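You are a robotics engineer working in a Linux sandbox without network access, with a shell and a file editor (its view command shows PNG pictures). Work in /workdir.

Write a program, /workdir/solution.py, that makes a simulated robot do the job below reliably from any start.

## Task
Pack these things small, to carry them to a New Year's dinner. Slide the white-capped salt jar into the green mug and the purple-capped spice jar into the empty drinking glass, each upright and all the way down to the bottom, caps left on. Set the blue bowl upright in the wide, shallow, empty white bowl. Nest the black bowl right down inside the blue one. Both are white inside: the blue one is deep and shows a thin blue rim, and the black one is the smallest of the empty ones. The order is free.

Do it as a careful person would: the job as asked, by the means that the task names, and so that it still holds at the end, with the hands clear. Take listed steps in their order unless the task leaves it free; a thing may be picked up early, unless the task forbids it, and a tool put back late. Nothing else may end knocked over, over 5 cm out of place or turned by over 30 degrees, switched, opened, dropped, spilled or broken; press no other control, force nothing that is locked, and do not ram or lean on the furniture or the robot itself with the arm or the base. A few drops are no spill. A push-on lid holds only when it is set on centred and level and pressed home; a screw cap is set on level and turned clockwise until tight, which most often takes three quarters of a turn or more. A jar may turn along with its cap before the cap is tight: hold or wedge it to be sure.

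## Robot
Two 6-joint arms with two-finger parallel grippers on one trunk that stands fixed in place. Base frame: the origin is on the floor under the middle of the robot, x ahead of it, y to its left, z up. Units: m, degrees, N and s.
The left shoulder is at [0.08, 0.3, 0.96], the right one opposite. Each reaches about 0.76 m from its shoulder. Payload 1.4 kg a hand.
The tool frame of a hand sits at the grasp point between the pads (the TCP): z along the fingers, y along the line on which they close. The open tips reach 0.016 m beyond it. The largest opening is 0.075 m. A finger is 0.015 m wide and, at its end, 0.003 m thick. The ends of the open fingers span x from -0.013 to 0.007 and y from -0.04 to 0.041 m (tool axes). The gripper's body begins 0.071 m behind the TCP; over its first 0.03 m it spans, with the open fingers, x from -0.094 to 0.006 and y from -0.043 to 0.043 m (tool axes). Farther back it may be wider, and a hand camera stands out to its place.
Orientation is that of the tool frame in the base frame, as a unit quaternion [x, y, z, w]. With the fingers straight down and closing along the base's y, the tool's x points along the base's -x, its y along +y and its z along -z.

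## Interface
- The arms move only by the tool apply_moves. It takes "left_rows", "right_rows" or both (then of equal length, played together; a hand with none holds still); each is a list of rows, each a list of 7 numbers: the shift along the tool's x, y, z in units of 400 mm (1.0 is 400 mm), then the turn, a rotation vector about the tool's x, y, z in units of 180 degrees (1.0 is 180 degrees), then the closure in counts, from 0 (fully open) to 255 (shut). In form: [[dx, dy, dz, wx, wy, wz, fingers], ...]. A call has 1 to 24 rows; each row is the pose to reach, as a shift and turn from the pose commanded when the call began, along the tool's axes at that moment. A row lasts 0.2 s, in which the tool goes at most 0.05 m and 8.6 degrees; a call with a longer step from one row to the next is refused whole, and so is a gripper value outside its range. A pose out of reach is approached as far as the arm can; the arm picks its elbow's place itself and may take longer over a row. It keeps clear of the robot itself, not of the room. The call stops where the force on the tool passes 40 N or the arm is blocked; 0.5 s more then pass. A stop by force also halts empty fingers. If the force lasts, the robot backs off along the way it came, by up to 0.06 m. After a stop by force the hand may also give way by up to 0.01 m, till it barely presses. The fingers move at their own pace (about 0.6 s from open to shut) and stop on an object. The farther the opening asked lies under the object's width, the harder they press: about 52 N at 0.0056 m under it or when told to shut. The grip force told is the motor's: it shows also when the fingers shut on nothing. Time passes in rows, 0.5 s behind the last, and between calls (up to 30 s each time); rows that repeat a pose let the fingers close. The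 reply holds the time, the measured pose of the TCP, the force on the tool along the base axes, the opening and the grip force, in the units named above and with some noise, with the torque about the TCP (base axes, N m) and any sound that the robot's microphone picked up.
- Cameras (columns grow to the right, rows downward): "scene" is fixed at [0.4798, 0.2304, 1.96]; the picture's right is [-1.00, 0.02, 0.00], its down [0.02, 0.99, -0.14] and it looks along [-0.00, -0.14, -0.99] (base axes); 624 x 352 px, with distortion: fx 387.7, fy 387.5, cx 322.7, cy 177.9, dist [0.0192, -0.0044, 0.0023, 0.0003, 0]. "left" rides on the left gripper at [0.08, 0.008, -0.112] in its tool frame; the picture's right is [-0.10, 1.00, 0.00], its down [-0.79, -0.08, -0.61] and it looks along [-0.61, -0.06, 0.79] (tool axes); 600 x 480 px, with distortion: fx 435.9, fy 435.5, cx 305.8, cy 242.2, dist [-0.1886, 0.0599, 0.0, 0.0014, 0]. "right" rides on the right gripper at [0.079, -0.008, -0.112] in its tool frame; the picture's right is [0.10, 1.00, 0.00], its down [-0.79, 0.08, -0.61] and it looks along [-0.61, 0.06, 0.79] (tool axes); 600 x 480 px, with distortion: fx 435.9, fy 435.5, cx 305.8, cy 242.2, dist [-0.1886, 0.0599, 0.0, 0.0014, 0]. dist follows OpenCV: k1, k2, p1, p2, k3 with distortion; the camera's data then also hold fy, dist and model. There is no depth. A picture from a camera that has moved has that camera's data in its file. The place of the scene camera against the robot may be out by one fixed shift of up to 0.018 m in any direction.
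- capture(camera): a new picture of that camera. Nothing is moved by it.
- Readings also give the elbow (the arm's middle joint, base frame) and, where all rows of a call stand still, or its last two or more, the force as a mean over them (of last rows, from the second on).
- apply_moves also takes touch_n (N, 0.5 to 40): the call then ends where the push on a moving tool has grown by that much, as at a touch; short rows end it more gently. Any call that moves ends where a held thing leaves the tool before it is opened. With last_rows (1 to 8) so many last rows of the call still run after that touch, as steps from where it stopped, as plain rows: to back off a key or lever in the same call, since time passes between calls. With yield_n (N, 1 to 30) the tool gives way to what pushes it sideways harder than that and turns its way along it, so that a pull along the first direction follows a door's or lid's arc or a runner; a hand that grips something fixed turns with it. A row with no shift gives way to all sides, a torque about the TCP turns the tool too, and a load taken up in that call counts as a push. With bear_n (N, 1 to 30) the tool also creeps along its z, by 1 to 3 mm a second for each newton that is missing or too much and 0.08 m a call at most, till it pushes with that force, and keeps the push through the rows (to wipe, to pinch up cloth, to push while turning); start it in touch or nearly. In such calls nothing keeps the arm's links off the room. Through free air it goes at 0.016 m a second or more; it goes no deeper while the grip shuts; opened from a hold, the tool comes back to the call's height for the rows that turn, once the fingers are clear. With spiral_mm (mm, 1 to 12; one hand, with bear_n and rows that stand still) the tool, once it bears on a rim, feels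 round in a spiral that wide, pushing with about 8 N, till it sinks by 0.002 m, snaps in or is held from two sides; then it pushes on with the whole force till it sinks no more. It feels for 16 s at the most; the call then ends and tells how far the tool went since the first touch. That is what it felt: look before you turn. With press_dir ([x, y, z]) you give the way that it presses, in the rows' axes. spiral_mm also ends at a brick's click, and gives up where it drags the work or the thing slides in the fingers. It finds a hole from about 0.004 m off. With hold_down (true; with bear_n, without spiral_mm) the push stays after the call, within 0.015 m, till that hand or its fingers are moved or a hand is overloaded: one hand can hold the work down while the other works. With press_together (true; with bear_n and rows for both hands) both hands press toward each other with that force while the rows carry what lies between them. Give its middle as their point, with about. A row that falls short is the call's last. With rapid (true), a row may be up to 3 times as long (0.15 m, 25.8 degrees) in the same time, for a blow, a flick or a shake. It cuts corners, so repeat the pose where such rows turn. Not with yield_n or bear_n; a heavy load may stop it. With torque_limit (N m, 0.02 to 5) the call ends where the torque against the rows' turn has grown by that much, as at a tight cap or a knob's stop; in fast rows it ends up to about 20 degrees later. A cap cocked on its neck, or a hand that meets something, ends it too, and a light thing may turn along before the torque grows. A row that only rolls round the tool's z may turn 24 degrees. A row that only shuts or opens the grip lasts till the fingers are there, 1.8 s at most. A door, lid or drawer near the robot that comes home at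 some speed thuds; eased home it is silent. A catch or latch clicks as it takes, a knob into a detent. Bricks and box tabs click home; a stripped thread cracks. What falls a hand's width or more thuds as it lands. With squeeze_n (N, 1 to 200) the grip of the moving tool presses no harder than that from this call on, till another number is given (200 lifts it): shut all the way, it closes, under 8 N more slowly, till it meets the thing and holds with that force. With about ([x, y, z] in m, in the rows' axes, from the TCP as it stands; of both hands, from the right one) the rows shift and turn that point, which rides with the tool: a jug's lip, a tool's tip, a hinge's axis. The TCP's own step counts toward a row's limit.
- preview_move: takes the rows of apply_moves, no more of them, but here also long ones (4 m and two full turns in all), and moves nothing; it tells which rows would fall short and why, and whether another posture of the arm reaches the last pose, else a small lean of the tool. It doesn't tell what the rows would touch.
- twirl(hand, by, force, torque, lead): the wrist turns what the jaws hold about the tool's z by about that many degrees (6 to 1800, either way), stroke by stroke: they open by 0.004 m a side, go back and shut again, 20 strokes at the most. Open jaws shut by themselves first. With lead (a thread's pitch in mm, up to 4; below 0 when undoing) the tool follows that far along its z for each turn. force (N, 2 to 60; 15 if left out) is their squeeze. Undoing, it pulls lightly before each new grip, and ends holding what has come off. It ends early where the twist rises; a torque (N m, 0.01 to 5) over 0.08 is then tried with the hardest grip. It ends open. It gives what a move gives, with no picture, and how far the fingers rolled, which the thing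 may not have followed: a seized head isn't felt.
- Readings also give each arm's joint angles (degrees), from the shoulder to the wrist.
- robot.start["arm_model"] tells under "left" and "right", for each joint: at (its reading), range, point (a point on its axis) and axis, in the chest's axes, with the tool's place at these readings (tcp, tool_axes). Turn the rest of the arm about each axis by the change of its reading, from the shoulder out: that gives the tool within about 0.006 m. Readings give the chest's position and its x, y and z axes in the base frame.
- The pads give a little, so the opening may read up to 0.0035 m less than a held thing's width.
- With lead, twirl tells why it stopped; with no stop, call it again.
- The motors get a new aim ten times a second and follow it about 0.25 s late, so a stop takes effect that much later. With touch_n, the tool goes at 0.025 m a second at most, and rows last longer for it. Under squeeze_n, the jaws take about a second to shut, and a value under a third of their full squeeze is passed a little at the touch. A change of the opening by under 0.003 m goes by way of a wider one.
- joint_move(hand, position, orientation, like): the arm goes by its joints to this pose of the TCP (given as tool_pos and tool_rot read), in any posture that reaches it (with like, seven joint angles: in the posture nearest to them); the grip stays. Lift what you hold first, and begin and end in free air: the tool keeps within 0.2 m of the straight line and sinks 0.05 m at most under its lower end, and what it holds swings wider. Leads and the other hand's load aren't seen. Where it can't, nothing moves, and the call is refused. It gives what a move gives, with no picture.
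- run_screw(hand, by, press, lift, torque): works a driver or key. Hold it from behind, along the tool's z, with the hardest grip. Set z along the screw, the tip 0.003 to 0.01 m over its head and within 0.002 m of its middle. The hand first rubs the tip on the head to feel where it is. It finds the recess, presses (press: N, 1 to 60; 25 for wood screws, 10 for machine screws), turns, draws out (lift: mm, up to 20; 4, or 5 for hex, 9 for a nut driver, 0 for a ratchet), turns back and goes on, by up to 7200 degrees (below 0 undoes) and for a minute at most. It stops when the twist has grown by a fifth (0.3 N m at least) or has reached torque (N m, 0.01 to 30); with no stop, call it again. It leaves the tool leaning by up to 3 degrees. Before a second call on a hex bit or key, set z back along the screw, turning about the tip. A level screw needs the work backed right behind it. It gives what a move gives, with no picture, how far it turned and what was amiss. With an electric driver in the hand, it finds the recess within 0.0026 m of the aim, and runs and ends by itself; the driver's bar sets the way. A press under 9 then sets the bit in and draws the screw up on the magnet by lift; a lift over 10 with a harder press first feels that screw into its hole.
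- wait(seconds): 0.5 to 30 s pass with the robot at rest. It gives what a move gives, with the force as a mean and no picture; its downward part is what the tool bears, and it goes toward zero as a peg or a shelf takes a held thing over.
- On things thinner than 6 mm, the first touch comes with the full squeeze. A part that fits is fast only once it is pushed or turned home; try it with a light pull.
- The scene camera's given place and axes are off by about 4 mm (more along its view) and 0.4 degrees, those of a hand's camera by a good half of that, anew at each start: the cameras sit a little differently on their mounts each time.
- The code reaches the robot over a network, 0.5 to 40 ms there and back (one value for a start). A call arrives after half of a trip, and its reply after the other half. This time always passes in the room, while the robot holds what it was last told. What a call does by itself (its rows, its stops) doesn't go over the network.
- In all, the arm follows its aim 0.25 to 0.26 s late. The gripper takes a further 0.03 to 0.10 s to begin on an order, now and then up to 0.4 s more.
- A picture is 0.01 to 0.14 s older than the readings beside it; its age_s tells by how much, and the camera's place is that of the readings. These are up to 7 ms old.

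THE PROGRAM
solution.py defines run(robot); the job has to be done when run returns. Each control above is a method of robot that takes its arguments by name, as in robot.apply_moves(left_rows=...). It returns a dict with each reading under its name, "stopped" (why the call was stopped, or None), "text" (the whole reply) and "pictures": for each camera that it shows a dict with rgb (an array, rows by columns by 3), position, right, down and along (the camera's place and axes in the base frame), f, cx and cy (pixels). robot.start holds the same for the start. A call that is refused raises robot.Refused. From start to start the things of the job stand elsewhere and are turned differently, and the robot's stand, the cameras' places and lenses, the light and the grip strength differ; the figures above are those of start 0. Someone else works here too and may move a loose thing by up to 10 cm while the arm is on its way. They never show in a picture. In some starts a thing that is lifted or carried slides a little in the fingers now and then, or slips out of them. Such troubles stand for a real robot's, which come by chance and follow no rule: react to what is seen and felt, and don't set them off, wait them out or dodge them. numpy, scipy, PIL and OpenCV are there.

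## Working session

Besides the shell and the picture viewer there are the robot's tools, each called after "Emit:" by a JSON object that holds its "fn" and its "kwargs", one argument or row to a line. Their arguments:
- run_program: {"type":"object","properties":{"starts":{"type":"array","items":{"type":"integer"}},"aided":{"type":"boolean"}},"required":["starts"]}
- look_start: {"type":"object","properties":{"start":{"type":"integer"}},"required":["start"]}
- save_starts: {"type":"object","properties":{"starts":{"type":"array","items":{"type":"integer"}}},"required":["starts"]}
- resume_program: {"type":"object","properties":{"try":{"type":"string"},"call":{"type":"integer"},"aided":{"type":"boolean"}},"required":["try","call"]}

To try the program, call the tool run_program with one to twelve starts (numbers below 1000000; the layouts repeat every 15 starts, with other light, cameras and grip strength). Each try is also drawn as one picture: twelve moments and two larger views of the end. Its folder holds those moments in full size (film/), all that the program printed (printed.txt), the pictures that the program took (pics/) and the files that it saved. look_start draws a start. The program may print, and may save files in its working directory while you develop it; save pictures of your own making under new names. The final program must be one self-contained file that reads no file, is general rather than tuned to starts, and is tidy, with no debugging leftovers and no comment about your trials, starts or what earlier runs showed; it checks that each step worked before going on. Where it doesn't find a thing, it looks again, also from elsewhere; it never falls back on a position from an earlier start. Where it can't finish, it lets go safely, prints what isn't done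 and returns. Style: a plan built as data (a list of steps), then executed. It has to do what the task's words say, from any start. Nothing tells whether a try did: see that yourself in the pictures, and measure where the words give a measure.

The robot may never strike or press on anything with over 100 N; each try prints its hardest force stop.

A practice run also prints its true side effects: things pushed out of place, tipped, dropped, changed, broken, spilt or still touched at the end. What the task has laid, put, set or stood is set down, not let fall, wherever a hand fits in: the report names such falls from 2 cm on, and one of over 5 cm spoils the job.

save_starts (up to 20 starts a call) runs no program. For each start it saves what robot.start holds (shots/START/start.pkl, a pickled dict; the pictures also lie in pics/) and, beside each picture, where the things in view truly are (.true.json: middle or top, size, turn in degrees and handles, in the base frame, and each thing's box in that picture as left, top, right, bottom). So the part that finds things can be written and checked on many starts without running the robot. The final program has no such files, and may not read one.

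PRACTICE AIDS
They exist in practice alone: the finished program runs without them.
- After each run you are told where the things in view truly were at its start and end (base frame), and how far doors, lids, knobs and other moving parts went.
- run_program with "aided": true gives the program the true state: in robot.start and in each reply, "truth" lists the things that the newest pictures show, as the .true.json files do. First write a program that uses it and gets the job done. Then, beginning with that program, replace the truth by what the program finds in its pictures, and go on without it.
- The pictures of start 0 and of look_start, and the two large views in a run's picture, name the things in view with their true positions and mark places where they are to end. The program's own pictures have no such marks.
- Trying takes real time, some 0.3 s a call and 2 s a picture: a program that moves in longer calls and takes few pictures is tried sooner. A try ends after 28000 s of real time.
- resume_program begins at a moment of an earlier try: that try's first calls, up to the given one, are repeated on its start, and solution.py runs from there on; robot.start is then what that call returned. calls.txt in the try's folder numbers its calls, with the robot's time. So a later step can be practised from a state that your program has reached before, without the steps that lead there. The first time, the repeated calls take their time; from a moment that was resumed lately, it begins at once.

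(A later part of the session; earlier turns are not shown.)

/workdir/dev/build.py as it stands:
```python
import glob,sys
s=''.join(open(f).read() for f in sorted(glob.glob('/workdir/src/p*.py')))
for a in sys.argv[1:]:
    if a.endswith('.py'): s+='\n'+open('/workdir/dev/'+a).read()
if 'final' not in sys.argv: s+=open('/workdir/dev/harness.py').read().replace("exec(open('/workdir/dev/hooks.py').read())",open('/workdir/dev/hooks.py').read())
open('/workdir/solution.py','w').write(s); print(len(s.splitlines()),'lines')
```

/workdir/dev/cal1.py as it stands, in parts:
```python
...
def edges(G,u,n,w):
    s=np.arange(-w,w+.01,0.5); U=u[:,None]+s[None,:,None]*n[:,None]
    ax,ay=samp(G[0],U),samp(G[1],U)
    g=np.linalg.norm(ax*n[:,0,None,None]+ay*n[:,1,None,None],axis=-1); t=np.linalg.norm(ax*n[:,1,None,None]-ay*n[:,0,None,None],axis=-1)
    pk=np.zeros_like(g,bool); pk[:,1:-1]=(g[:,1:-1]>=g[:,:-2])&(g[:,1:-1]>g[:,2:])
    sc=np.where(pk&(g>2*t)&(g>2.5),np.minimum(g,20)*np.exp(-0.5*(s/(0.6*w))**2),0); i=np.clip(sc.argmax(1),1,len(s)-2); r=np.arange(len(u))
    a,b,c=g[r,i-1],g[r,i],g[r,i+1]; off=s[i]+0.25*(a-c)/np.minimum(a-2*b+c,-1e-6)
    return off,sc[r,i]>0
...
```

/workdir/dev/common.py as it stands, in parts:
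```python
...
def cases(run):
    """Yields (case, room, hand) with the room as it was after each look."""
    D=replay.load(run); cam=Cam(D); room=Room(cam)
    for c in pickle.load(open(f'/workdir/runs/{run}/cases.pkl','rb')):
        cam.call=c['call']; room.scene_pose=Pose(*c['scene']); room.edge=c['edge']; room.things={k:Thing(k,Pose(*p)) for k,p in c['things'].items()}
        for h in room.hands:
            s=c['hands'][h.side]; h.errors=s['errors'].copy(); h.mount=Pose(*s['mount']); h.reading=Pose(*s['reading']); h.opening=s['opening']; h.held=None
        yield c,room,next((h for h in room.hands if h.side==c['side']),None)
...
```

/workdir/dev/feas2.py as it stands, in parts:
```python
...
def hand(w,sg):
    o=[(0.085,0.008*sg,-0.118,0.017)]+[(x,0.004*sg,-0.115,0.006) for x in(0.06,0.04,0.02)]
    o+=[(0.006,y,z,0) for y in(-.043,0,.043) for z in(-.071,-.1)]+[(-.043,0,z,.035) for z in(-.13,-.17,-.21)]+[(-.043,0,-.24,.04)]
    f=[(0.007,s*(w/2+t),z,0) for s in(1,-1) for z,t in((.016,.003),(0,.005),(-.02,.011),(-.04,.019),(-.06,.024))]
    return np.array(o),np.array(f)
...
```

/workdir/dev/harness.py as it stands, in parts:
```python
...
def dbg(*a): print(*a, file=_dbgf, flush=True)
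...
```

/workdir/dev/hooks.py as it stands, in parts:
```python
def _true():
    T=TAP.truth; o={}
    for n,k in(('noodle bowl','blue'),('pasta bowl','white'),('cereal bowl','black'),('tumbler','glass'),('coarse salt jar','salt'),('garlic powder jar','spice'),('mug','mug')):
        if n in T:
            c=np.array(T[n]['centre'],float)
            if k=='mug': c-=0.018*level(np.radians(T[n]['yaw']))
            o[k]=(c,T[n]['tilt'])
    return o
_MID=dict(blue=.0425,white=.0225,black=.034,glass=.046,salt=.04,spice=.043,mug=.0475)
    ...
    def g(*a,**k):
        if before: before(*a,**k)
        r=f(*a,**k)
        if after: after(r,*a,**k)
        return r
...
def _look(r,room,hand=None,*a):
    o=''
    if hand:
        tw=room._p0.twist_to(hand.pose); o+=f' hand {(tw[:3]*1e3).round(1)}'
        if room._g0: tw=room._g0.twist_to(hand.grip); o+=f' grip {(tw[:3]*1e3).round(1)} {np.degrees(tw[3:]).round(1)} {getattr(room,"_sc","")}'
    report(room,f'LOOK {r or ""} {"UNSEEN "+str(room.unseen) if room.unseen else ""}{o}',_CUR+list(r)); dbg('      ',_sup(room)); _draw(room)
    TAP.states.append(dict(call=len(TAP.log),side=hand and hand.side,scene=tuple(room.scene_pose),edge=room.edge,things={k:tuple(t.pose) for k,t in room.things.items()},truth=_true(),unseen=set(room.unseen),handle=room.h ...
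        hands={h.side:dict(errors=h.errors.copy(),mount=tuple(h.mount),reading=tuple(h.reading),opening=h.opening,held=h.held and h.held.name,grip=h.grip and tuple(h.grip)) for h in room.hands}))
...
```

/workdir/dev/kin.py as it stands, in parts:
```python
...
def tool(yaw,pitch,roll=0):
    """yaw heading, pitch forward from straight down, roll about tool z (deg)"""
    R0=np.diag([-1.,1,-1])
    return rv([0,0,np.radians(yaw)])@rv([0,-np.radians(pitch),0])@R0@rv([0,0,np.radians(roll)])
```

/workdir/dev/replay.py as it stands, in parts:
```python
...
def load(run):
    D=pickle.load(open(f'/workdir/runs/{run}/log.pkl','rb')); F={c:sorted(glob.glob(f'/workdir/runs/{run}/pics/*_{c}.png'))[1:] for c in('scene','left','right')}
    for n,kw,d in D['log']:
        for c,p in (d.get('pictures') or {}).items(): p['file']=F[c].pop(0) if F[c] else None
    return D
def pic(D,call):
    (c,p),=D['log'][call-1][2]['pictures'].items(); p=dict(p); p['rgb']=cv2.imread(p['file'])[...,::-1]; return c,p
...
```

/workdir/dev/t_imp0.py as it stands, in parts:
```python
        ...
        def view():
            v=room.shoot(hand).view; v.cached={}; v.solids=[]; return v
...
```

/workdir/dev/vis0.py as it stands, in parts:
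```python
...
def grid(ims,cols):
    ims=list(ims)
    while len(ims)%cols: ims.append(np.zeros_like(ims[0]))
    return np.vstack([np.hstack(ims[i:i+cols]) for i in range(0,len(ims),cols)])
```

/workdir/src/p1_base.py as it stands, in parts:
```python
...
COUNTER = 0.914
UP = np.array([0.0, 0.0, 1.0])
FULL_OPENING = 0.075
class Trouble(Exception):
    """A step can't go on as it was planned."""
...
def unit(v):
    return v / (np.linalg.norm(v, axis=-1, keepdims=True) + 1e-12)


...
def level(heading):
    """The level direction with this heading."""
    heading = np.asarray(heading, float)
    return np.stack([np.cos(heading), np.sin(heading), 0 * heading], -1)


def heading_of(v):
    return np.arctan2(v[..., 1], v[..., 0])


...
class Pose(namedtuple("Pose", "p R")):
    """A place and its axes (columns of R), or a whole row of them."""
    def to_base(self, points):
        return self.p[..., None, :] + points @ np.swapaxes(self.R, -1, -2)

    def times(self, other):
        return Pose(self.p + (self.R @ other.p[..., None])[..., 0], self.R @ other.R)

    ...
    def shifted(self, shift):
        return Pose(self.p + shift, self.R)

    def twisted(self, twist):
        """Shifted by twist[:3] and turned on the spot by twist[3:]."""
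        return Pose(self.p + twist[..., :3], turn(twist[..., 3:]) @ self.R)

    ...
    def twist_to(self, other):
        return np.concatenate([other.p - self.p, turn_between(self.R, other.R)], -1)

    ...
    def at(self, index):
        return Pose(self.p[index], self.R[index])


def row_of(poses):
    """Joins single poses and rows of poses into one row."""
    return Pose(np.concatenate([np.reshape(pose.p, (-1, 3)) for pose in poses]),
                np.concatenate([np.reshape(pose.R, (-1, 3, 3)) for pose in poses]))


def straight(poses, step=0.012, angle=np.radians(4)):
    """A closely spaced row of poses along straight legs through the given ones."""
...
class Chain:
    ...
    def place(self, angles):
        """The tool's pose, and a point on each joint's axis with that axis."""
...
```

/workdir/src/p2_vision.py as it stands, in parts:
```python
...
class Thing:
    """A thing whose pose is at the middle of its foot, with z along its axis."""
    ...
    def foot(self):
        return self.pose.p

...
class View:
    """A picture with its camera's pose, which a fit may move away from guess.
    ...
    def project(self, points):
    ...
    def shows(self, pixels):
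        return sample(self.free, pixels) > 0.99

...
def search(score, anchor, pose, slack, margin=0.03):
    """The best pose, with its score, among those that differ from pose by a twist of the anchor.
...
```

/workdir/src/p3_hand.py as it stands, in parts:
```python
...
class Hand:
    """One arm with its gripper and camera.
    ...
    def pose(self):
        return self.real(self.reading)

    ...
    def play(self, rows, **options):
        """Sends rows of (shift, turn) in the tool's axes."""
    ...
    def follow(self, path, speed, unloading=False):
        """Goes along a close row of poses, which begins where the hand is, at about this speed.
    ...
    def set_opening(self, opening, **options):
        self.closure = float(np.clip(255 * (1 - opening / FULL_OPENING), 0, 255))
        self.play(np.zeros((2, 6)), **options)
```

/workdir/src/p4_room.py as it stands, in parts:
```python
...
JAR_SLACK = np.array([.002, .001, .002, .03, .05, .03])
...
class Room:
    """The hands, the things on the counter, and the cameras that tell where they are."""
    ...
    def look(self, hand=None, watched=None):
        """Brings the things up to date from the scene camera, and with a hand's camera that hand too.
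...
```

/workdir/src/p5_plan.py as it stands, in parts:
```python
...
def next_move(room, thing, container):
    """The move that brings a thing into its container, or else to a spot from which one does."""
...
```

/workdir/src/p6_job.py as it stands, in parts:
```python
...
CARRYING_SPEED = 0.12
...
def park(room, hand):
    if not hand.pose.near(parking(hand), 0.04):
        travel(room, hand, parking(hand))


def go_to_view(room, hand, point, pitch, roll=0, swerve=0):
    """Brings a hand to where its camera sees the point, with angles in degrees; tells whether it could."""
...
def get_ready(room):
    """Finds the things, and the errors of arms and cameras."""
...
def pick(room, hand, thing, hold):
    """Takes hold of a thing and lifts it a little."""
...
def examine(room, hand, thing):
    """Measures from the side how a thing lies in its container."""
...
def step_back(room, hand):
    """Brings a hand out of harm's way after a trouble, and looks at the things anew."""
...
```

```bash
cd /workdir && cat > dev/t_imp.py <<'E'
exec(open('/workdir/dev/common.py').read())
C=pickle.load(open('/tmp/imp.pkl','rb'))
def mk(d):
    v=View.__new__(View); v.__dict__=dict(d); v.rgb=d['rgb'].astype(np.float32); v.free=d['free'].astype(np.float32); v.pose=v.guess=Pose(*d['pose']); v.cached={}; return v
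class Imp(Imprint):
    def __init__(self, view, jar, lo, hi, side):
        eye = (view.pose.p - jar.foot) @ jar.pose.R
        around = jar.radius * level(heading_of(eye) + np.arcsin(np.linspace(-side, side, 25)))
        points = (around + np.arange(lo, hi, 0.0015)[:, None, None] * UP).reshape(-1, 3)
        self.view, self.jar, self.cue = view, copy(jar), jar.shape.edges[-1].cue
        self.points = points[view.shows(view.project(jar.pose.to_base(points)))]
for c in C:
    v0,v=mk(c['v0']),mk(c['v']); t0=Thing(c['name'],Pose(*c['pose0'])); tool=Pose(*c['tool']); g=Pose(*c['grip0']); g=g.shifted(g.to_base(t0.height*UP[None])[0]*[0,-1,0])
    o=f"{c['run'][-2:]} {c['call']:3d} {c['name']:5s}"
    for lo,hi,side in((.022,.054,.85),(.025,.052,.8)):
        im=Imp(v0,t0,lo,hi,side); p=tool.times(g); sc=partial(im.likeness,v)
        f,m=search(sc,tool,p,JAR_SLACK*1.5,0.0); tw=p.twist_to(f); b=sc(row_of([p]),0.001)[0]
        o+=f" | n{len(im.points)} {b:.2f}>{m:.2f} {(tool.R.T@tw[:3]*1e3).round(1)} {np.degrees(tool.R.T@tw[3:]).round(1)} tilt {np.degrees(np.arccos(f.R[2,2])):.1f}"
    print(o,c['truth'][1])
E
python3 dev/t_imp.py
```

```text
15  66 spice | n550 0.92>0.98 [-3.6  1.5  0.7] [-0.5 -1.2  0.7] tilt 3.0 | n450 0.91>0.99 [-3.6  1.5  0.8] [-0.2 -1.3  1. ] tilt 3.1 2
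15  69 spice | n550 0.89>0.98 [-3.4  1.7 -0.2] [-0.6 -0.7  0.7] tilt 4.4 | n450 0.88>0.98 [-3.3  1.7 -0.3] [-0.7 -0.6  0.7] tilt 4.3 4
15  73 spice | n550 0.89>0.98 [-2.8  1.5 -1.5] [-0.7  0.1  0.3] tilt 11.3 | n450 0.87>0.98 [-2.9  1.5 -0.9] [-0.7 -0.2  0.5] tilt 11.5 12
15 192 salt  | n550 0.92>0.92 [ 0.1 -0.5  0.1] [-0.   0.1 -0.4] tilt 0.9 | n450 0.93>0.94 [-0.1 -0.5  0.1] [ 0.1 -0.1 -0.4] tilt 0.8 1
15 195 salt  | n550 0.93>0.94 [ 0.2 -0.5 -0.3] [-0.1  0.  -0.5] tilt 0.7 | n450 0.94>0.95 [-0.1 -0.5  0. ] [ 0.1 -0.2 -0.3] tilt 0.5 1
15 199 salt  | n550 0.93>0.93 [ 0.2 -0.2 -0.6] [-0.2 -0.1 -0.2] tilt 0.8 | n450 0.94>0.95 [-0.  -0.5  0. ] [ 0.1 -0.1 -0.3] tilt 0.7 1
15 233 salt  | n550 0.63>0.94 [ 0.4  2.6 -0.9] [ 1.8  1.  -0.3] tilt 1.1 | n450 0.55>0.96 [-0.2  3.2 -0.3] [ 1.7 -0.1  0.3] tilt 0.1 1
15 236 salt  | n550 0.52>0.79 [-5.7  2.2  8.6] [ 5.  -5.7  3. ] tilt 11.0 | n450 0.56>0.89 [-3.1  2.1  4.7] [ 4.9 -3.1  1.9] tilt 8.1 4
15 241 salt  | n550 0.51>0.76 [-5.5  2.   9. ] [ 6.  -4.9  3.4] tilt 11.0 | n450 0.55>0.87 [-4.   1.1  6.1] [ 5.9 -4.2  1.9] tilt 9.4 4
15 244 salt  | n550 0.53>0.75 [-0.9  1.1  2. ] [4.7 0.  0.2] tilt 2.5 | n450 0.55>0.87 [-3.1  2.   4.6] [ 5.  -3.   1.9] tilt 5.0 1
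15 252 salt  | n550 0.53>0.76 [0.1 0.8 0.4] [ 4.7  1.5 -0.4] tilt 2.5 | n450 0.55>0.87 [-2.9  2.1  4.4] [ 4.7 -2.8  1.9] tilt 5.1 1
15 257 salt  | n550 0.50>0.73 [-3.2  1.7  5.8] [ 5.6 -2.1  2.3] tilt 5.6 | n450 0.54>0.87 [-3.8  1.6  5.5] [ 5.7 -4.1  2.2] tilt 6.6 2
15 261 salt  | n550 0.50>0.74 [-6.5  2.6 10.4] [ 3.8 -5.9  3.1] tilt 11.9 | n450 0.55>0.87 [-3.7  1.4  5.7] [ 6.  -3.9  2. ] tilt 9.3 4
15 269 salt  | n550 0.50>0.76 [-5.   2.   8.4] [ 6.3 -4.4  3.3] tilt 9.9 | n450 0.55>0.87 [-3.1  1.8  4.9] [ 5.9 -2.8  2.2] tilt 8.1 4
15 274 salt  | n550 0.53>0.76 [ 0.7  1.4 -0.4] [ 3.9  2.2 -0.4] tilt 3.0 | n450 0.55>0.86 [-3.2  2.3  4.9] [ 3.8 -3.3  1.6] tilt 5.1 1
18  66 spice | n550 0.98>0.99 [-1.2  0.4  0.9] [-0.1 -0.7  0.3] tilt 6.1 | n450 0.97>0.99 [-1.3  0.3  0.9] [ 0.1 -0.8  0.4] tilt 6.2 6
18  69 spice | n550 0.98>0.98 [-0.5 -0.4  0.3] [-0.  -0.2 -0.3] tilt 4.5 | n450 0.97>0.99 [-0.7 -0.6  0.6] [ 0.3 -0.4 -0.2] tilt 4.7 3
18 190 salt  | n550 0.91>0.93 [ 0.1 -0.9  1.6] [ 0.7  0.2 -0.7] tilt 1.4 | n450 0.93>0.93 [ 0.1 -1.1  0.4] [ 1.1  0.1 -0.7] tilt 1.5 1
18 193 salt  | n550 0.90>0.93 [-0.2 -1.   1.4] [ 1.  -0.6 -0.7] tilt 0.5 | n450 0.93>0.94 [ 0.3 -0.6  0.2] [ 0.6  0.3 -0.6] tilt 1.3 1
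18 198 salt  | n550 0.91>0.93 [ 0.7 -0.5  0.6] [ 0.4  0.9 -0.5] tilt 2.4 | n450 0.93>0.94 [ 0.4 -1.2  0.5] [ 1.3  0.6 -0.6] tilt 1.9 2
18 233 salt  | n550 0.94>0.96 [ 0.  -0.9  0.3] [-0.5  0.4 -1.1] tilt 1.5 | n450 0.97>0.98 [ 0.1 -0.5  0.2] [-0.1  0.  -0.3] tilt 0.8 1
18 236 salt  | n550 0.79>0.83 [-2.1 -1.6  3.5] [ 0.3 -2.4 -1.8] tilt 6.0 | n450 0.92>0.93 [-0.  -0.5  0.3] [ 0.   0.  -0.3] tilt 3.5 3
18 242 salt  | n550 0.78>0.80 [-1.5 -1.8  2.6] [-0.1 -1.9 -2.2] tilt 11.0 | n450 0.91>0.92 [-0.  -0.5  0.3] [-0.  -0.  -0.3] tilt 9.0 8
18 246 salt  | n550 0.78>0.82 [-2.2 -1.3  3.7] [ 0.2 -2.6 -1.4] tilt 8.7 | n450 0.91>0.92 [-0.  -0.6  0.3] [ 0.1 -0.  -0.4] tilt 6.3 5
21  65 spice | n550 0.96>0.97 [-0.5  0.1 -0.4] [-0.2 -0.3  0.1] tilt 2.2 | n450 0.96>0.97 [-0.5  0.1 -0.2] [-0.5 -0.4 -0.1] tilt 2.3 2
21  68 spice | n550 0.96>0.97 [-0.2  0.2 -1. ] [-0.3  0.1  0.1] tilt 0.8 | n450 0.96>0.97 [ 0.   0.  -1.1] [-0.1  0.2 -0. ] tilt 0.6 1
21  73 spice | n550 0.97>0.98 [-0.   0.3 -1.1] [-0.2  0.2  0.2] tilt 0.3 | n450 0.96>0.97 [ 0.1  0.2 -1.1] [-0.1  0.4  0.2] tilt 0.3 1
21 202 salt  | n550 0.77>0.85 [-3.1 -0.7  4.5] [-1.2 -3.1 -1.3] tilt 4.4 | n450 0.92>0.99 [-1.  -0.4  1.1] [-1.1 -0.8 -0.3] tilt 2.1 1
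21 206 salt  | n550 0.86>0.91 [-0.9  0.   1.4] [-1.8 -0.6 -0.5] tilt 8.7 | n450 0.91>0.97 [-0.2 -0.3 -0.3] [-0.6 -0.1  0.2] tilt 8.1 8
21 210 salt  | n550 0.87>0.92 [-0.9 -0.2  1.1] [-1.2 -0.8 -0.2] tilt 11.0 | n450 0.91>0.98 [-0.1 -0.3 -0.4] [-0.5  0.1  0.2] tilt 10.1 10
22  65 spice | n550 0.92>0.93 [ 0.   0.1 -0.7] [-0.2  0.3 -0.2] tilt 0.9 | n450 0.90>0.91 [ 0.  -0.4 -0.7] [ 0.3  0.5 -0.1] tilt 1.2 0
22  68 spice | n550 0.89>0.90 [-0.2  0.6 -0.5] [-1.2  0.1 -0.6] tilt 1.5 | n450 0.86>0.87 [ 0.2 -0.6 -0.9] [ 0.1  0.8 -0.9] tilt 2.4 1
22  72 spice | n550 0.90>0.91 [ 0.4  0.8 -1.4] [-1.1  0.8 -0.2] tilt 0.7 | n450 0.88>0.88 [ 0.5  0.2 -1.8] [-0.7  0.7 -0.5] tilt 0.7 0
22 203 salt  | n550 0.76>0.78 [-0.6 -1.9  1.3] [ 3.  -1.2 -0.3] tilt 1.6 | n450 0.76>0.79 [-1.7 -1.3  3. ] [ 2.3 -2.6 -0. ] tilt 1.4 2
22 206 salt  | n550 0.71>0.74 [-0.2 -2.2  1.2] [ 3.2 -0.7 -0.4] tilt 2.0 | n450 0.73>0.77 [-2.6 -1.9  4.4] [ 3.5 -3.5  0.3] tilt 4.4 1
22 209 salt  | n550 0.72>0.73 [-0.2 -0.3  0.2] [ 0.3 -1.1 -0.7] tilt 15.0 | n450 0.72>0.75 [-3.2 -1.4  5.2] [ 2.7 -4.1  0.2] tilt 18.1 14
23  65 spice | n550 0.98>0.99 [-1.1  0.4  2.7] [-0.  -1.5  0.4] tilt 0.5 | n450 0.98>0.98 [-1.3  0.4  3.2] [ 0.  -1.9  0.4] tilt 0.9 1
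23  68 spice | n550 0.98>0.98 [0.1 0.6 0.1] [ 0.  -0.   0.3] tilt 0.4 | n450 0.98>0.98 [-0.1  0.7  0.9] [ 0.  -0.4  0.4] tilt 0.7 1
23  72 spice | n550 0.96>0.96 [-0.1  0.8 -0.1] [-0.  -0.1  0.4] tilt 3.9 | n450 0.96>0.96 [ 0.2  0.4 -0.6] [0.5 0.3 0.3] tilt 3.8 4
23 251 salt  | n550 0.84>0.98 [-1.2  0.3  0.1] [ 0.1  0.1 -0. ] tilt 0.6 | n450 0.85>0.98 [-1.2  0.3 -0.2] [0.1 0.1 0.1] tilt 0.5 1
23 254 salt  | n550 0.85>0.98 [-1.1  0.3 -0.4] [0.1 0.1 0. ] tilt 0.8 | n450 0.86>0.99 [-1.1  0.3 -0.4] [ 0.2 -0.   0.1] tilt 0.8 1
23 257 salt  | n550 0.85>0.97 [-0.8  0.5 -1. ] [-0.1  0.2  0.1] tilt 0.6 | n450 0.86>0.98 [-1.2  0.4 -0.5] [-0.  -0.2  0.1] tilt 0.4 0
23 291 salt  | n550 0.91>0.98 [-0.3  0.2 -1. ] [0.3 0.4 1. ] tilt 1.4 | n450 0.87>0.98 [-0.8  0.  -0.3] [-0.1  0.   0.7] tilt 1.0 1
23 294 salt  | n550 0.74>0.85 [-0.8 -0.1 -0.3] [ 0.6 -0.   1.2] tilt 12.3 | n450 0.76>0.90 [-1.2 -0.3  0.4] [ 0.3 -0.5  0.8] tilt 12.7 12
23 300 salt  | n550 0.75>0.84 [-1.2 -0.2  0.5] [ 0.2 -0.6  0.8] tilt 16.3 | n450 0.77>0.89 [-1.2 -0.2  0.4] [ 0.  -0.4  0.7] tilt 16.0 15
24  66 spice | n550 0.96>0.99 [-0.9 -1.6 -0.1] [ 0.9 -0.3 -1. ] tilt 6.2 | n450 0.95>0.99 [-0.8 -1.6 -0. ] [ 0.8 -0.2 -1.1] tilt 6.1 6
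24  69 spice | n550 0.95>0.98 [-1.1 -1.4  0.3] [ 0.5 -0.4 -1.3] tilt 1.5 | n450 0.94>0.98 [-1.2 -1.6  0.7] [ 0.6 -0.6 -1.3] tilt 1.6 1
24  72 spice | n550 0.94>0.97 [-0.7 -1.5 -0.7] [ 0.6 -0.  -1.2] tilt 3.6 | n450 0.93>0.97 [-0.9 -1.6  0.2] [ 0.5 -0.3 -1.1] tilt 4.0 3
24 191 salt  | n550 0.94>0.97 [-0.1 -0.3 -0.3] [ 0.3  0.2 -0.8] tilt 1.3 | n450 0.95>0.97 [-0.2 -0.1  0. ] [ 0.4  0.1 -0.6] tilt 1.2 1
24 194 salt  | n550 0.94>0.97 [-0.4 -0.2  0.2] [ 0.4 -0.2 -0.6] tilt 1.5 | n450 0.95>0.97 [-0.2 -0.2  0. ] [ 0.5  0.1 -0.6] tilt 1.2 1
24 198 salt  | n550 0.93>0.96 [-0.1 -0.2 -0.4] [ 0.3  0.  -0.7] tilt 14.3 | n450 0.93>0.96 [-0.3 -0.2  0.1] [ 0.3  0.  -0.7] tilt 14.4 14
```

```bash
cd /workdir && python3 - <<'E'
import pickle
D=pickle.load(open('runs/011_start15/log.pkl','rb'))
for n,kw,d in D['log'][171:173]:
    for t in d.get('truth') or []:
        if any(k in t['name'] for k in('cereal','salt')): print(t)
print([t['name'] for t in D['start']['truth']])
E
cat >> dev/hooks.py <<'E'
# ---- practice only: lets a carried thing go on purpose, to exercise the recovery
DROPS=globals().get('DROPS',{})
_follow=Hand.follow
def _follow_drop(hand,path,speed,unloading=False):
    want=DROPS.get(hand.held.name) if hand.held and speed==CARRYING_SPEED else None
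    if want is not None:
        high=np.flatnonzero(path.times(hand.grip).p[:,2]-COUNTER>want[0]); high=high[high>3]
        if len(high):
            k=high[min(int(want[1]*len(high)),len(high)-1)]; del DROPS[hand.held.name]
            _follow(hand,path.at(slice(k+1)),speed); v=unit(path.p[k]-path.p[k-2])*0.02@hand.pose.R
            dbg('== DROP',hand.held.name,'at',(hand.held.foot*1e3).round()); hand.closure=255*(1-(hand.opening+0.012)/FULL_OPENING)
            hand.play([np.r_[v*i,0,0,0] for i in(.4,1.2,1.8)]); hand.set_opening(0.0); hand.lead=hand.sag=np.zeros(6)
            raise Trouble('test drop')
    _follow(hand,path,speed,unloading)
Hand.follow=_follow_drop
E
cat > dev/e4.py <<'E'
DROPS={}
def run(robot):
    room=Room(robot); get_ready(room); room.look()
    rng=np.random.default_rng(int(abs(room.things['white'].foot[1])*1e7))
    for a,b in(('spice','glass'),('salt','mug'),('black','blue'),('blue','white')):
        thing,container=room.things[a],room.things[b]
        for attempt in range(3):
            move=next_move(room,thing,container); hand=move.hand
            if move.merit<0.004: break
            DROPS[a]=(0.07 if thing.is_jar and move.container else 0.04,rng.uniform(0,1))
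            try:
                pick(room,hand,thing,move.hold)
                if thing.is_jar and not move.container: hand.follow(straight([hand.pose,hand.pose.shifted(0.07*UP),hand.pose.shifted([-0.09,0,0.07]).twisted(np.r_[0,0,0,0,-0.3,0])]),CARRYING_SPEED)
                place(room,hand,move.foot,move.container); examine(room,hand,thing); break
            except Trouble as e:
                lost=hand.held is not None
                try:
                    step_back(room,hand)
                    if lost:
                        c=_true()[a][0]; thing.pose=Pose(c-_MID[a]*UP,np.eye(3)); room.unseen.add(a)
                        for h,ang in((hand,(35,0,0)),(hand,(45,0,25))):
                            if go_to_view(room,h,c,*ang): room.look(h)
                        park(room,hand); room.look(); break
                except Trouble as e2: dbg('== fail',e2)
E
python3 - <<'E'
import re
s=open('/workdir/dev/hooks.py').read()
s=s.replace("truth=_true(),","truth=_true(),raw=dict(TAP.truth),")
open('/workdir/dev/hooks.py','w').write(s)
E
python3 dev/build.py e4.py
```

```text
{'name': 'coarse salt jar', 'centre': [0.665, -0.14, 0.954], 'size': [0.054, 0.054, 0.08], 'yaw': -90.0, 'tilt': 0, 'foot_top_z': [0.914, 0.994]}
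{'name': 'cereal bowl', 'centre': [0.504, 0.245, 0.962], 'size': [0.15, 0.148, 0.068], 'yaw': -119.0, 'tilt': 43, 'foot_top_z': [0.873, 1.052]}
{'name': 'coarse salt jar', 'centre': [0.665, -0.14, 0.954], 'size': [0.054, 0.054, 0.08], 'yaw': -90.0, 'tilt': 0, 'foot_top_z': [0.914, 0.994]}
{'name': 'cereal bowl', 'centre': [0.504, 0.245, 0.962], 'size': [0.15, 0.148, 0.068], 'yaw': -119.0, 'tilt': 43, 'foot_top_z': [0.873, 1.052]}
['coarse salt jar', 'mug', 'garlic powder jar', 'tumbler', 'noodle bowl', 'pasta bowl', 'cereal bowl', 'oven mode dial', 'top drawer', 'garlic powder cap', 'pan cupboard door', 'teaspoon', 'coarse salt cap', 'second drawer', 'black pepper jar', 'rear left burner knob']
1790 lines
```

Emit:
{"fn": "run_program", "kwargs": {
  "starts": [15,16,17,18,19,21],
  "aided": true
}}

```text
start 15: the program ran to its end; ended at 197 s after 155 calls; force stops 0; side effects: serving bowl tipped; serving bowl was dropped, not set down; cereal bowl was dropped, not set down; picture: runs/012_start15/film.png
truly, at the start (base frame, m): coarse salt jar middle [0.665, -0.14, 0.954], turned -90.0 degrees; mug middle [0.7, 0.095, 0.961], turned -161.0 degrees; garlic powder jar middle [0.665, 0.231, 0.957], turned -162.0 degrees; tumbler middle [0.645, 0.337, 0.96], turned -78.0 degrees; noodle bowl middle [0.505, -0.168, 0.956], turned -72.0 degrees; pasta bowl middle [0.489, 0.086, 0.936], turned -180.0 degrees; cereal bowl middle [0.487, 0.357, 0.948], turned -95.0 degrees; oven mode dial middle [0.367, -0.58, 0.812], turned to 0.0 degrees (shut 0.0, open 270.0); top drawer middle [0.628, -0.199, 0.784], slid to 0.0 (shut 0.0, open 0.475); garlic powder cap middle [0.665, 0.231, 0.995], turned -162.0 degrees; pan cupboard door middle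 [0.429, 0.291, 0.513], turned to 0.0 degrees (shut 0.0, open 108.0); teaspoon middle [0.545, -0.591, 0.921], turned -90.0 degrees; coarse salt cap middle [0.665, -0.14, 0.989], turned -90.0 degrees; second drawer middle [0.628, -0.199, 0.639], slid to 0.0 (shut 0.0, open 0.475); black pepper jar middle [0.725, -0.215, 0.957], turned -70.0 degrees; rear left burner knob middle [0.719, -0.443, 0.925], turned to 0.0 degrees (shut 0.0, open 150.0)
truly, at the end (base frame, m): coarse salt jar middle [0.665, -0.14, 0.954], turned -90.0 degrees; mug middle [0.7, 0.095, 0.961], turned -161.0 degrees; garlic powder jar middle [0.643, 0.346, 0.969], turned -86.0 degrees; tumbler middle [0.645, 0.336, 0.96], turned -78.0 degrees; noodle bowl middle [0.435, -0.073, 0.966], turned -3.0 degrees; pasta bowl middle [0.488, 0.084, 0.936], turned -180.0 degrees; cereal bowl middle [0.54, 0.257, 0.948], turned -116.0 degrees; oven mode dial middle [0.367, -0.58, 0.812], turned to 0.0 degrees (shut 0.0, open 270.0); teaspoon middle [0.545, -0.591, 0.921], turned -90.0 degrees
truly, parts that move: oven mode dial turns from 0 (shut) to 270 (open) degrees: 0 at the start, 0 to 0 on the way, 0 at the end; top drawer slides from 0 (shut) to 475 (open) mm: 0 at the start, 0 to 0 on the way, 0 at the end; pan cupboard door turns from 0 (shut) to 108 (open) degrees: 0 at the start, 0 to 0 on the way, 0 at the end; second drawer slides from 0 (shut) to 475 (open) mm: 0 at the start, 0 to 0 on the way, 0 at the end; rear left burner knob turns from 0 (shut) to 150 (open) degrees: 0 at the start, 0 to 0 on the way, 0 at the end; pepper mill crank turns from 0 (shut) to 360 (open) degrees: 0 at the start, 0 to 0 on the way, 0 at the end; kitchen scale tare button slides from 0 (shut) to 2 (open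) mm: -0 at the start, -0 to -0 on the way, -0 at the end; front left burner knob turns from 0 (shut) to 150 (open) degrees: 0 at the start, 0 to 0 on the way, 0 at the end

start 16: the program ran to its end; ended at 247 s after 193 calls; force stops 0; side effects: none; picture: runs/012_start16/film.png
truly, at the start (base frame, m): coarse salt jar middle [0.665, -0.09, 0.954], turned -90.0 degrees; mug middle [0.733, 0.039, 0.961], turned 47.0 degrees; garlic powder jar middle [0.703, 0.242, 0.957], turned 118.0 degrees; tumbler middle [0.659, 0.507, 0.96], turned -89.0 degrees; noodle bowl middle [0.495, -0.076, 0.956], turned -84.0 degrees; pasta bowl middle [0.507, 0.168, 0.936], turned 85.0 degrees; cereal bowl middle [0.5, 0.472, 0.948], turned -140.0 degrees; top drawer middle [0.628, -0.149, 0.784], slid to 0.0 (shut 0.0, open 0.475); pan cupboard door middle [0.429, 0.341, 0.513], turned to 0.0 degrees (shut 0.0, open 108.0); garlic powder cap middle [0.703, 0.242, 0.995], turned 118.0 degrees; coarse salt cap middle [0.665, -0.09, 0.989], turned -90.0 degrees; second drawer middle [0.628, -0.149, 0.639], slid to 0.0 (shut 0.0, open 0.475); black pepper jar middle [0.725, -0.165, 0.957], turned -70.0 degrees
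truly, at the end (base frame, m): coarse salt jar middle [0.749, -0.076, 0.941], turned -91.0 degrees; mug middle [0.733, 0.039, 0.961], turned 47.0 degrees; garlic powder jar middle [0.638, 0.413, 0.934], turned 95.0 degrees; tumbler middle [0.659, 0.507, 0.96], turned -89.0 degrees; noodle bowl middle [0.509, -0.002, 0.96], turned -89.0 degrees; pasta bowl middle [0.506, 0.17, 0.936], turned 86.0 degrees; cereal bowl middle [0.501, 0.173, 0.954], turned 153.0 degrees; teaspoon middle [0.545, -0.541, 0.921], turned -90.0 degrees; rice glass middle [0.54, -0.65, 0.96], turned -90.0 degrees; garlic powder cap middle [0.6, 0.41, 0.934], turned 95.0 degrees
truly, parts that move: top drawer slides from 0 (shut) to 475 (open) mm: 0 at the start, 0 to 0 on the way, 0 at the end; pan cupboard door turns from 0 (shut) to 108 (open) degrees: 0 at the start, 0 to 0 on the way, 0 at the end; second drawer slides from 0 (shut) to 475 (open) mm: 0 at the start, 0 to 0 on the way, 0 at the end; oven mode dial turns from 0 (shut) to 270 (open) degrees: 0 at the start, 0 to 0 on the way, 0 at the end; pepper mill crank turns from 0 (shut) to 360 (open) degrees: 0 at the start, 0 to 0 on the way, 0 at the end; rear left burner knob turns from 0 (shut) to 150 (open) degrees: 0 at the start, 0 to 0 on the way, 0 at the end; kitchen scale tare button slides from 0 (shut) to 2 (open) mm: -0 at the start, -0 to -0 on the way, -0 at the end

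start 17: the program ran to its end; ended at 236 s after 181 calls; force stops 0; side effects: serving bowl tipped; salt jar broken; spilled 30 ml or g; salt jar/cap was pushed out of place; something was spilt; picture: runs/012_start17/film.png
truly, at the start (base frame, m): coarse salt jar middle [0.665, -0.29, 0.954], turned -90.0 degrees; mug middle [0.714, -0.156, 0.961], turned -159.0 degrees; garlic powder jar middle [0.704, 0.131, 0.957], turned -4.0 degrees; tumbler middle [0.635, 0.268, 0.96], turned -2.0 degrees; noodle bowl middle [0.52, -0.37, 0.956], turned 89.0 degrees; pasta bowl middle [0.497, -0.101, 0.936], turned -84.0 degrees; cereal bowl middle [0.469, 0.215, 0.948], turned 168.0 degrees; top drawer middle [0.628, -0.349, 0.784], slid to 0.0 (shut 0.0, open 0.475); coarse salt cap middle [0.665, -0.29, 0.989], turned -90.0 degrees; second drawer middle [0.628, -0.349, 0.639], slid to 0.0 (shut 0.0, open 0.475); pan cupboard door middle [0.429, 0.141, 0.513], turned to 0.0 degrees (shut 0.0, open 108.0); black pepper jar middle [0.725, -0.365, 0.957], turned -70.0 degrees; black pepper cap middle [0.725, -0.365, 0.995], turned -70.0 degrees; garlic powder cap middle [0.704, 0.131, 0.995], turned -4.0 degrees
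truly, at the end (base frame, m): coarse salt jar middle [7.88, -45.102, -59.971], turned -64.0 degrees; mug middle [0.714, -0.156, 0.961], turned -159.0 degrees; garlic powder jar middle [0.621, 0.194, 0.934], turned -107.0 degrees; tumbler middle [0.635, 0.268, 0.96], turned -2.0 degrees; noodle bowl middle [0.472, -0.266, 0.967], turned 111.0 degrees; pasta bowl middle [0.497, -0.103, 0.936], turned -85.0 degrees; cereal bowl middle [0.519, 0.076, 0.949], turned 116.0 degrees
truly, parts that move: top drawer slides from 0 (shut) to 475 (open) mm: 0 at the start, 0 to 0 on the way, 0 at the end; second drawer slides from 0 (shut) to 475 (open) mm: 0 at the start, 0 to 0 on the way, 0 at the end; pan cupboard door turns from 0 (shut) to 108 (open) degrees: 0 at the start, 0 to 0 on the way, 0 at the end; rear left burner knob turns from 0 (shut) to 150 (open) degrees: 0 at the start, 0 to 0 on the way, 0 at the end; pepper mill crank turns from 0 (shut) to 360 (open) degrees: 0 at the start, 0 to 0 on the way, 0 at the end; kitchen scale tare button slides from 0 (shut) to 2 (open) mm: -0 at the start, -0 to -0 on the way, -0 at the end; oven mode dial turns from 0 (shut) to 270 (open) degrees: 0 at the start, 0 to 0 on the way, 0 at the end

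start 18: the program ran to its end; ended at 204 s after 159 calls; force stops 0; side effects: serving bowl tipped; picture: runs/012_start18/film.png
truly, at the start (base frame, m): coarse salt jar middle [0.665, -0.19, 0.954], turned -90.0 degrees; mug middle [0.73, -0.005, 0.961], turned -76.0 degrees; garlic powder jar middle [0.679, 0.193, 0.957], turned -59.0 degrees; tumbler middle [0.641, 0.331, 0.96], turned -35.0 degrees; noodle bowl middle [0.473, -0.288, 0.956], turned 177.0 degrees; pasta bowl middle [0.506, 0.062, 0.936], turned 99.0 degrees; cereal bowl middle [0.493, 0.305, 0.948], turned -178.0 degrees; top drawer middle [0.628, -0.249, 0.784], slid to 0.0 (shut 0.0, open 0.475); pan cupboard door middle [0.429, 0.241, 0.513], turned to 0.0 degrees (shut 0.0, open 108.0); garlic powder cap middle [0.679, 0.193, 0.995], turned -59.0 degrees; coarse salt cap middle [0.665, -0.19, 0.989], turned -90.0 degrees; second drawer middle [0.628, -0.249, 0.639], slid to 0.0 (shut 0.0, open 0.475); rear left burner knob middle [0.719, -0.493, 0.925], turned to 0.0 degrees (shut 0.0, open 150.0)
truly, at the end (base frame, m): coarse salt jar middle [0.678, -0.167, 0.954], turned -85.0 degrees; mug middle [0.73, -0.005, 0.961], turned -76.0 degrees; garlic powder jar middle [0.728, 0.222, 0.934], turned -101.0 degrees; tumbler middle [0.641, 0.331, 0.96], turned -35.0 degrees; noodle bowl middle [0.529, -0.183, 0.968], turned -177.0 degrees; pasta bowl middle [0.506, 0.062, 0.936], turned 99.0 degrees; cereal bowl middle [0.493, 0.305, 0.948], turned -178.0 degrees
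truly, parts that move: top drawer slides from 0 (shut) to 475 (open) mm: 0 at the start, 0 to 0 on the way, 0 at the end; pan cupboard door turns from 0 (shut) to 108 (open) degrees: 0 at the start, 0 to 0 on the way, 0 at the end; second drawer slides from 0 (shut) to 475 (open) mm: 0 at the start, 0 to 0 on the way, 0 at the end; rear left burner knob turns from 0 (shut) to 150 (open) degrees: 0 at the start, 0 to 0 on the way, 0 at the end; oven mode dial turns from 0 (shut) to 270 (open) degrees: 0 at the start, 0 to 0 on the way, 0 at the end; pepper mill crank turns from 0 (shut) to 360 (open) degrees: 0 at the start, 0 to 0 on the way, 0 at the end; kitchen scale tare button slides from 0 (shut) to 2 (open) mm: -0 at the start, -0 to -0 on the way, -0 at the end

start 19: the program ran to its end; ended at 227 s after 174 calls; force stops 0; side effects: none; picture: runs/012_start19/film.png
truly, at the start (base frame, m): coarse salt jar middle [0.665, -0.19, 0.954], turned -90.0 degrees; mug middle [0.74, -0.025, 0.961], turned 20.0 degrees; garlic powder jar middle [0.696, 0.172, 0.957], turned -131.0 degrees; tumbler middle [0.653, 0.272, 0.96], turned -8.0 degrees; noodle bowl middle [0.503, -0.21, 0.956], turned 89.0 degrees; pasta bowl middle [0.504, 0.05, 0.936], turned -85.0 degrees; cereal bowl middle [0.494, 0.395, 0.948], turned 61.0 degrees; top drawer middle [0.628, -0.249, 0.784], slid to 0.0 (shut 0.0, open 0.475); oven mode dial middle [0.367, -0.63, 0.812], turned to 0.0 degrees (shut 0.0, open 270.0); coarse salt cap middle [0.665, -0.19, 0.989], turned -90.0 degrees; pan cupboard door middle [0.429, 0.241, 0.513], turned to 0.0 degrees (shut 0.0, open 108.0); second drawer middle [0.628, -0.249, 0.639], slid to 0.0 (shut 0.0, open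 0.475); black pepper jar middle [0.725, -0.265, 0.957], turned -70.0 degrees; garlic powder cap middle [0.696, 0.172, 0.995], turned -131.0 degrees; black pepper cap middle [0.725, -0.265, 0.995], turned -70.0 degrees; teaspoon middle [0.545, -0.641, 0.921], turned -90.0 degrees
truly, at the end (base frame, m): coarse salt jar middle [0.712, -0.179, 0.941], turned -94.0 degrees; mug middle [0.74, -0.025, 0.961], turned 20.0 degrees; garlic powder jar middle [0.65, 0.26, 0.969], turned -114.0 degrees; tumbler middle [0.653, 0.272, 0.96], turned -7.0 degrees; noodle bowl middle [0.498, -0.138, 0.956], turned 72.0 degrees; pasta bowl middle [0.504, 0.051, 0.936], turned -85.0 degrees; cereal bowl middle [0.494, 0.395, 0.948], turned 61.0 degrees; oven mode dial middle [0.367, -0.63, 0.812], turned to 0.0 degrees (shut 0.0, open 270.0)
truly, parts that move: top drawer slides from 0 (shut) to 475 (open) mm: 0 at the start, 0 to 0 on the way, 0 at the end; oven mode dial turns from 0 (shut) to 270 (open) degrees: 0 at the start, 0 to 0 on the way, 0 at the end; pan cupboard door turns from 0 (shut) to 108 (open) degrees: 0 at the start, 0 to 0 on the way, 0 at the end; second drawer slides from 0 (shut) to 475 (open) mm: 0 at the start, 0 to 0 on the way, 0 at the end; rear left burner knob turns from 0 (shut) to 150 (open) degrees: 0 at the start, 0 to 0 on the way, 0 at the end; pepper mill crank turns from 0 (shut) to 360 (open) degrees: 0 at the start, 0 to 0 on the way, 0 at the end; kitchen scale tare button slides from 0 (shut) to 2 (open) mm: -0 at the start, -0 to -0 on the way, -0 at the end; front left burner knob turns from 0 (shut) to 150 (open) degrees: 0 at the start, 0 to 0 on the way, 0 at the end

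start 21: the program ran to its end; ended at 253 s after 192 calls; force stops 0; side effects: none; picture: runs/012_start21/film.png
truly, at the start (base frame, m): coarse salt jar middle [0.665, -0.09, 0.954], turned -90.0 degrees; mug middle [0.724, 0.025, 0.961], turned 7.0 degrees; garlic powder jar middle [0.708, 0.246, 0.957], turned -89.0 degrees; tumbler middle [0.635, 0.395, 0.96], turned -104.0 degrees; noodle bowl middle [0.505, -0.159, 0.956], turned 80.0 degrees; pasta bowl middle [0.493, 0.186, 0.936], turned 92.0 degrees; cereal bowl middle [0.469, 0.425, 0.948], turned 70.0 degrees; teaspoon middle [0.545, -0.541, 0.921], turned -90.0 degrees; top drawer middle [0.628, -0.149, 0.784], slid to 0.0 (shut 0.0, open 0.475); pan cupboard door middle [0.429, 0.341, 0.513], turned to 0.0 degrees (shut 0.0, open 108.0); garlic powder cap middle [0.708, 0.246, 0.995], turned -89.0 degrees; rear left burner knob middle [0.719, -0.393, 0.925], turned to 0.0 degrees (shut 0.0, open 150.0); coarse salt cap middle [0.665, -0.09, 0.989], turned -90.0 degrees; second drawer middle [0.628, -0.149, 0.639], slid to 0.0 (shut 0.0, open 0.475); black pepper jar middle [0.725, -0.165, 0.957], turned -70.0 degrees
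truly, at the end (base frame, m): coarse salt jar middle [0.733, -0.106, 0.941], turned -117.0 degrees; mug middle [0.724, 0.025, 0.961], turned 7.0 degrees; garlic powder jar middle [0.683, 0.314, 0.957], turned -64.0 degrees; tumbler middle [0.635, 0.395, 0.96], turned -104.0 degrees; noodle bowl middle [0.504, -0.127, 0.957], turned 65.0 degrees; pasta bowl middle [0.492, 0.188, 0.936], turned 93.0 degrees; cereal bowl middle [0.559, 0.02, 0.949], turned 59.0 degrees; teaspoon middle [0.545, -0.541, 0.921], turned -90.0 degrees; rice glass middle [0.54, -0.65, 0.96], turned -90.0 degrees
truly, parts that move: top drawer slides from 0 (shut) to 475 (open) mm: 0 at the start, 0 to 0 on the way, 0 at the end; pan cupboard door turns from 0 (shut) to 108 (open) degrees: 0 at the start, 0 to 0 on the way, 0 at the end; rear left burner knob turns from 0 (shut) to 150 (open) degrees: 0 at the start, 0 to 0 on the way, 0 at the end; second drawer slides from 0 (shut) to 475 (open) mm: 0 at the start, 0 to 0 on the way, 0 at the end; oven mode dial turns from 0 (shut) to 270 (open) degrees: 0 at the start, 0 to 0 on the way, 0 at the end; pepper mill crank turns from 0 (shut) to 360 (open) degrees: 0 at the start, 0 to 0 on the way, 0 at the end; kitchen scale tare button slides from 0 (shut) to 2 (open) mm: -0 at the start, -0 to -0 on the way, -0 at the end; front left burner knob turns from 0 (shut) to 150 (open) degrees: 0 at the start, 0 to 0 on the way, 0 at the end
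```

```bash
cd /workdir && grep -h "DROP\|fail" runs/012_start*/debug.txt | tr '\n' ';' ; cat > dev/x4.py <<'E'
exec(open('/workdir/dev/common.py').read())
ims=[]
for s in (15,16,17,18,19,21):
    L=list((c['call'],c['side'],c['truth']) for c in pickle.load(open(f'runs/012_start{s}/cases.pkl','rb')))
    D=replay.load(f'012_start{s}'); c=L[-1]; im=replay.pic(D,c[0])[1]['rgb'][...,::-1]
    print(s,{k:(v[0].round(3).tolist(),v[1]) for k,v in c[2].items() if v[1]>2})
    ims.append(cv2.resize(im[:,140:400],None,fx=2,fy=2,interpolation=cv2.INTER_CUBIC))
cv2.imwrite('view/m.png',grid(ims,3))
E
python3 dev/x4.py
```

```text
== DROP spice at [ 641.  322. 1076.];== DROP black at [536. 244. 981.];== DROP blue at [512. -55. 984.];== DROP spice at [712. 421. 977.];== DROP salt at [684. -73. 987.];== DROP black at [579. 112. 992.];== DROP blue at [522.  -7. 961.];== DROP spice at [690. 183. 979.];== DROP salt at [ 636. -206. 1293.];== DROP black at [542.  69. 985.];== DROP blue at [ 522. -231.  977.];== DROP spice at [ 666.  240. 1025.];== DROP blue at [ 508. -189.  953.];== DROP spice at [ 647.  261. 1056.];== DROP salt at [ 648. -173. 1139.];== DROP blue at [ 516. -139.  953.];== DROP spice at [ 683.  315. 1000.];== DROP salt at [669. -82. 994.];== DROP black at [553.  22. 941.];== DROP blue at [ 511. -130.  956.];15 {'blue': ([0.435, -0.073, 0.966], 54)}
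16 {'blue': ([0.509, -0.002, 0.96], 7), 'salt': ([0.749, -0.076, 0.941], 90), 'spice': ([0.638, 0.413, 0.934], 90)}
17 {'blue': ([0.472, -0.266, 0.967], 50), 'salt': ([7.88, -45.102, -59.971], 28), 'spice': ([0.621, 0.194, 0.934], 90)}
18 {'blue': ([0.529, -0.183, 0.968], 39), 'spice': ([0.728, 0.222, 0.934], 90)}
19 {'salt': ([0.712, -0.179, 0.941], 90)}
21 {'salt': ([0.733, -0.106, 0.941], 90)}
```

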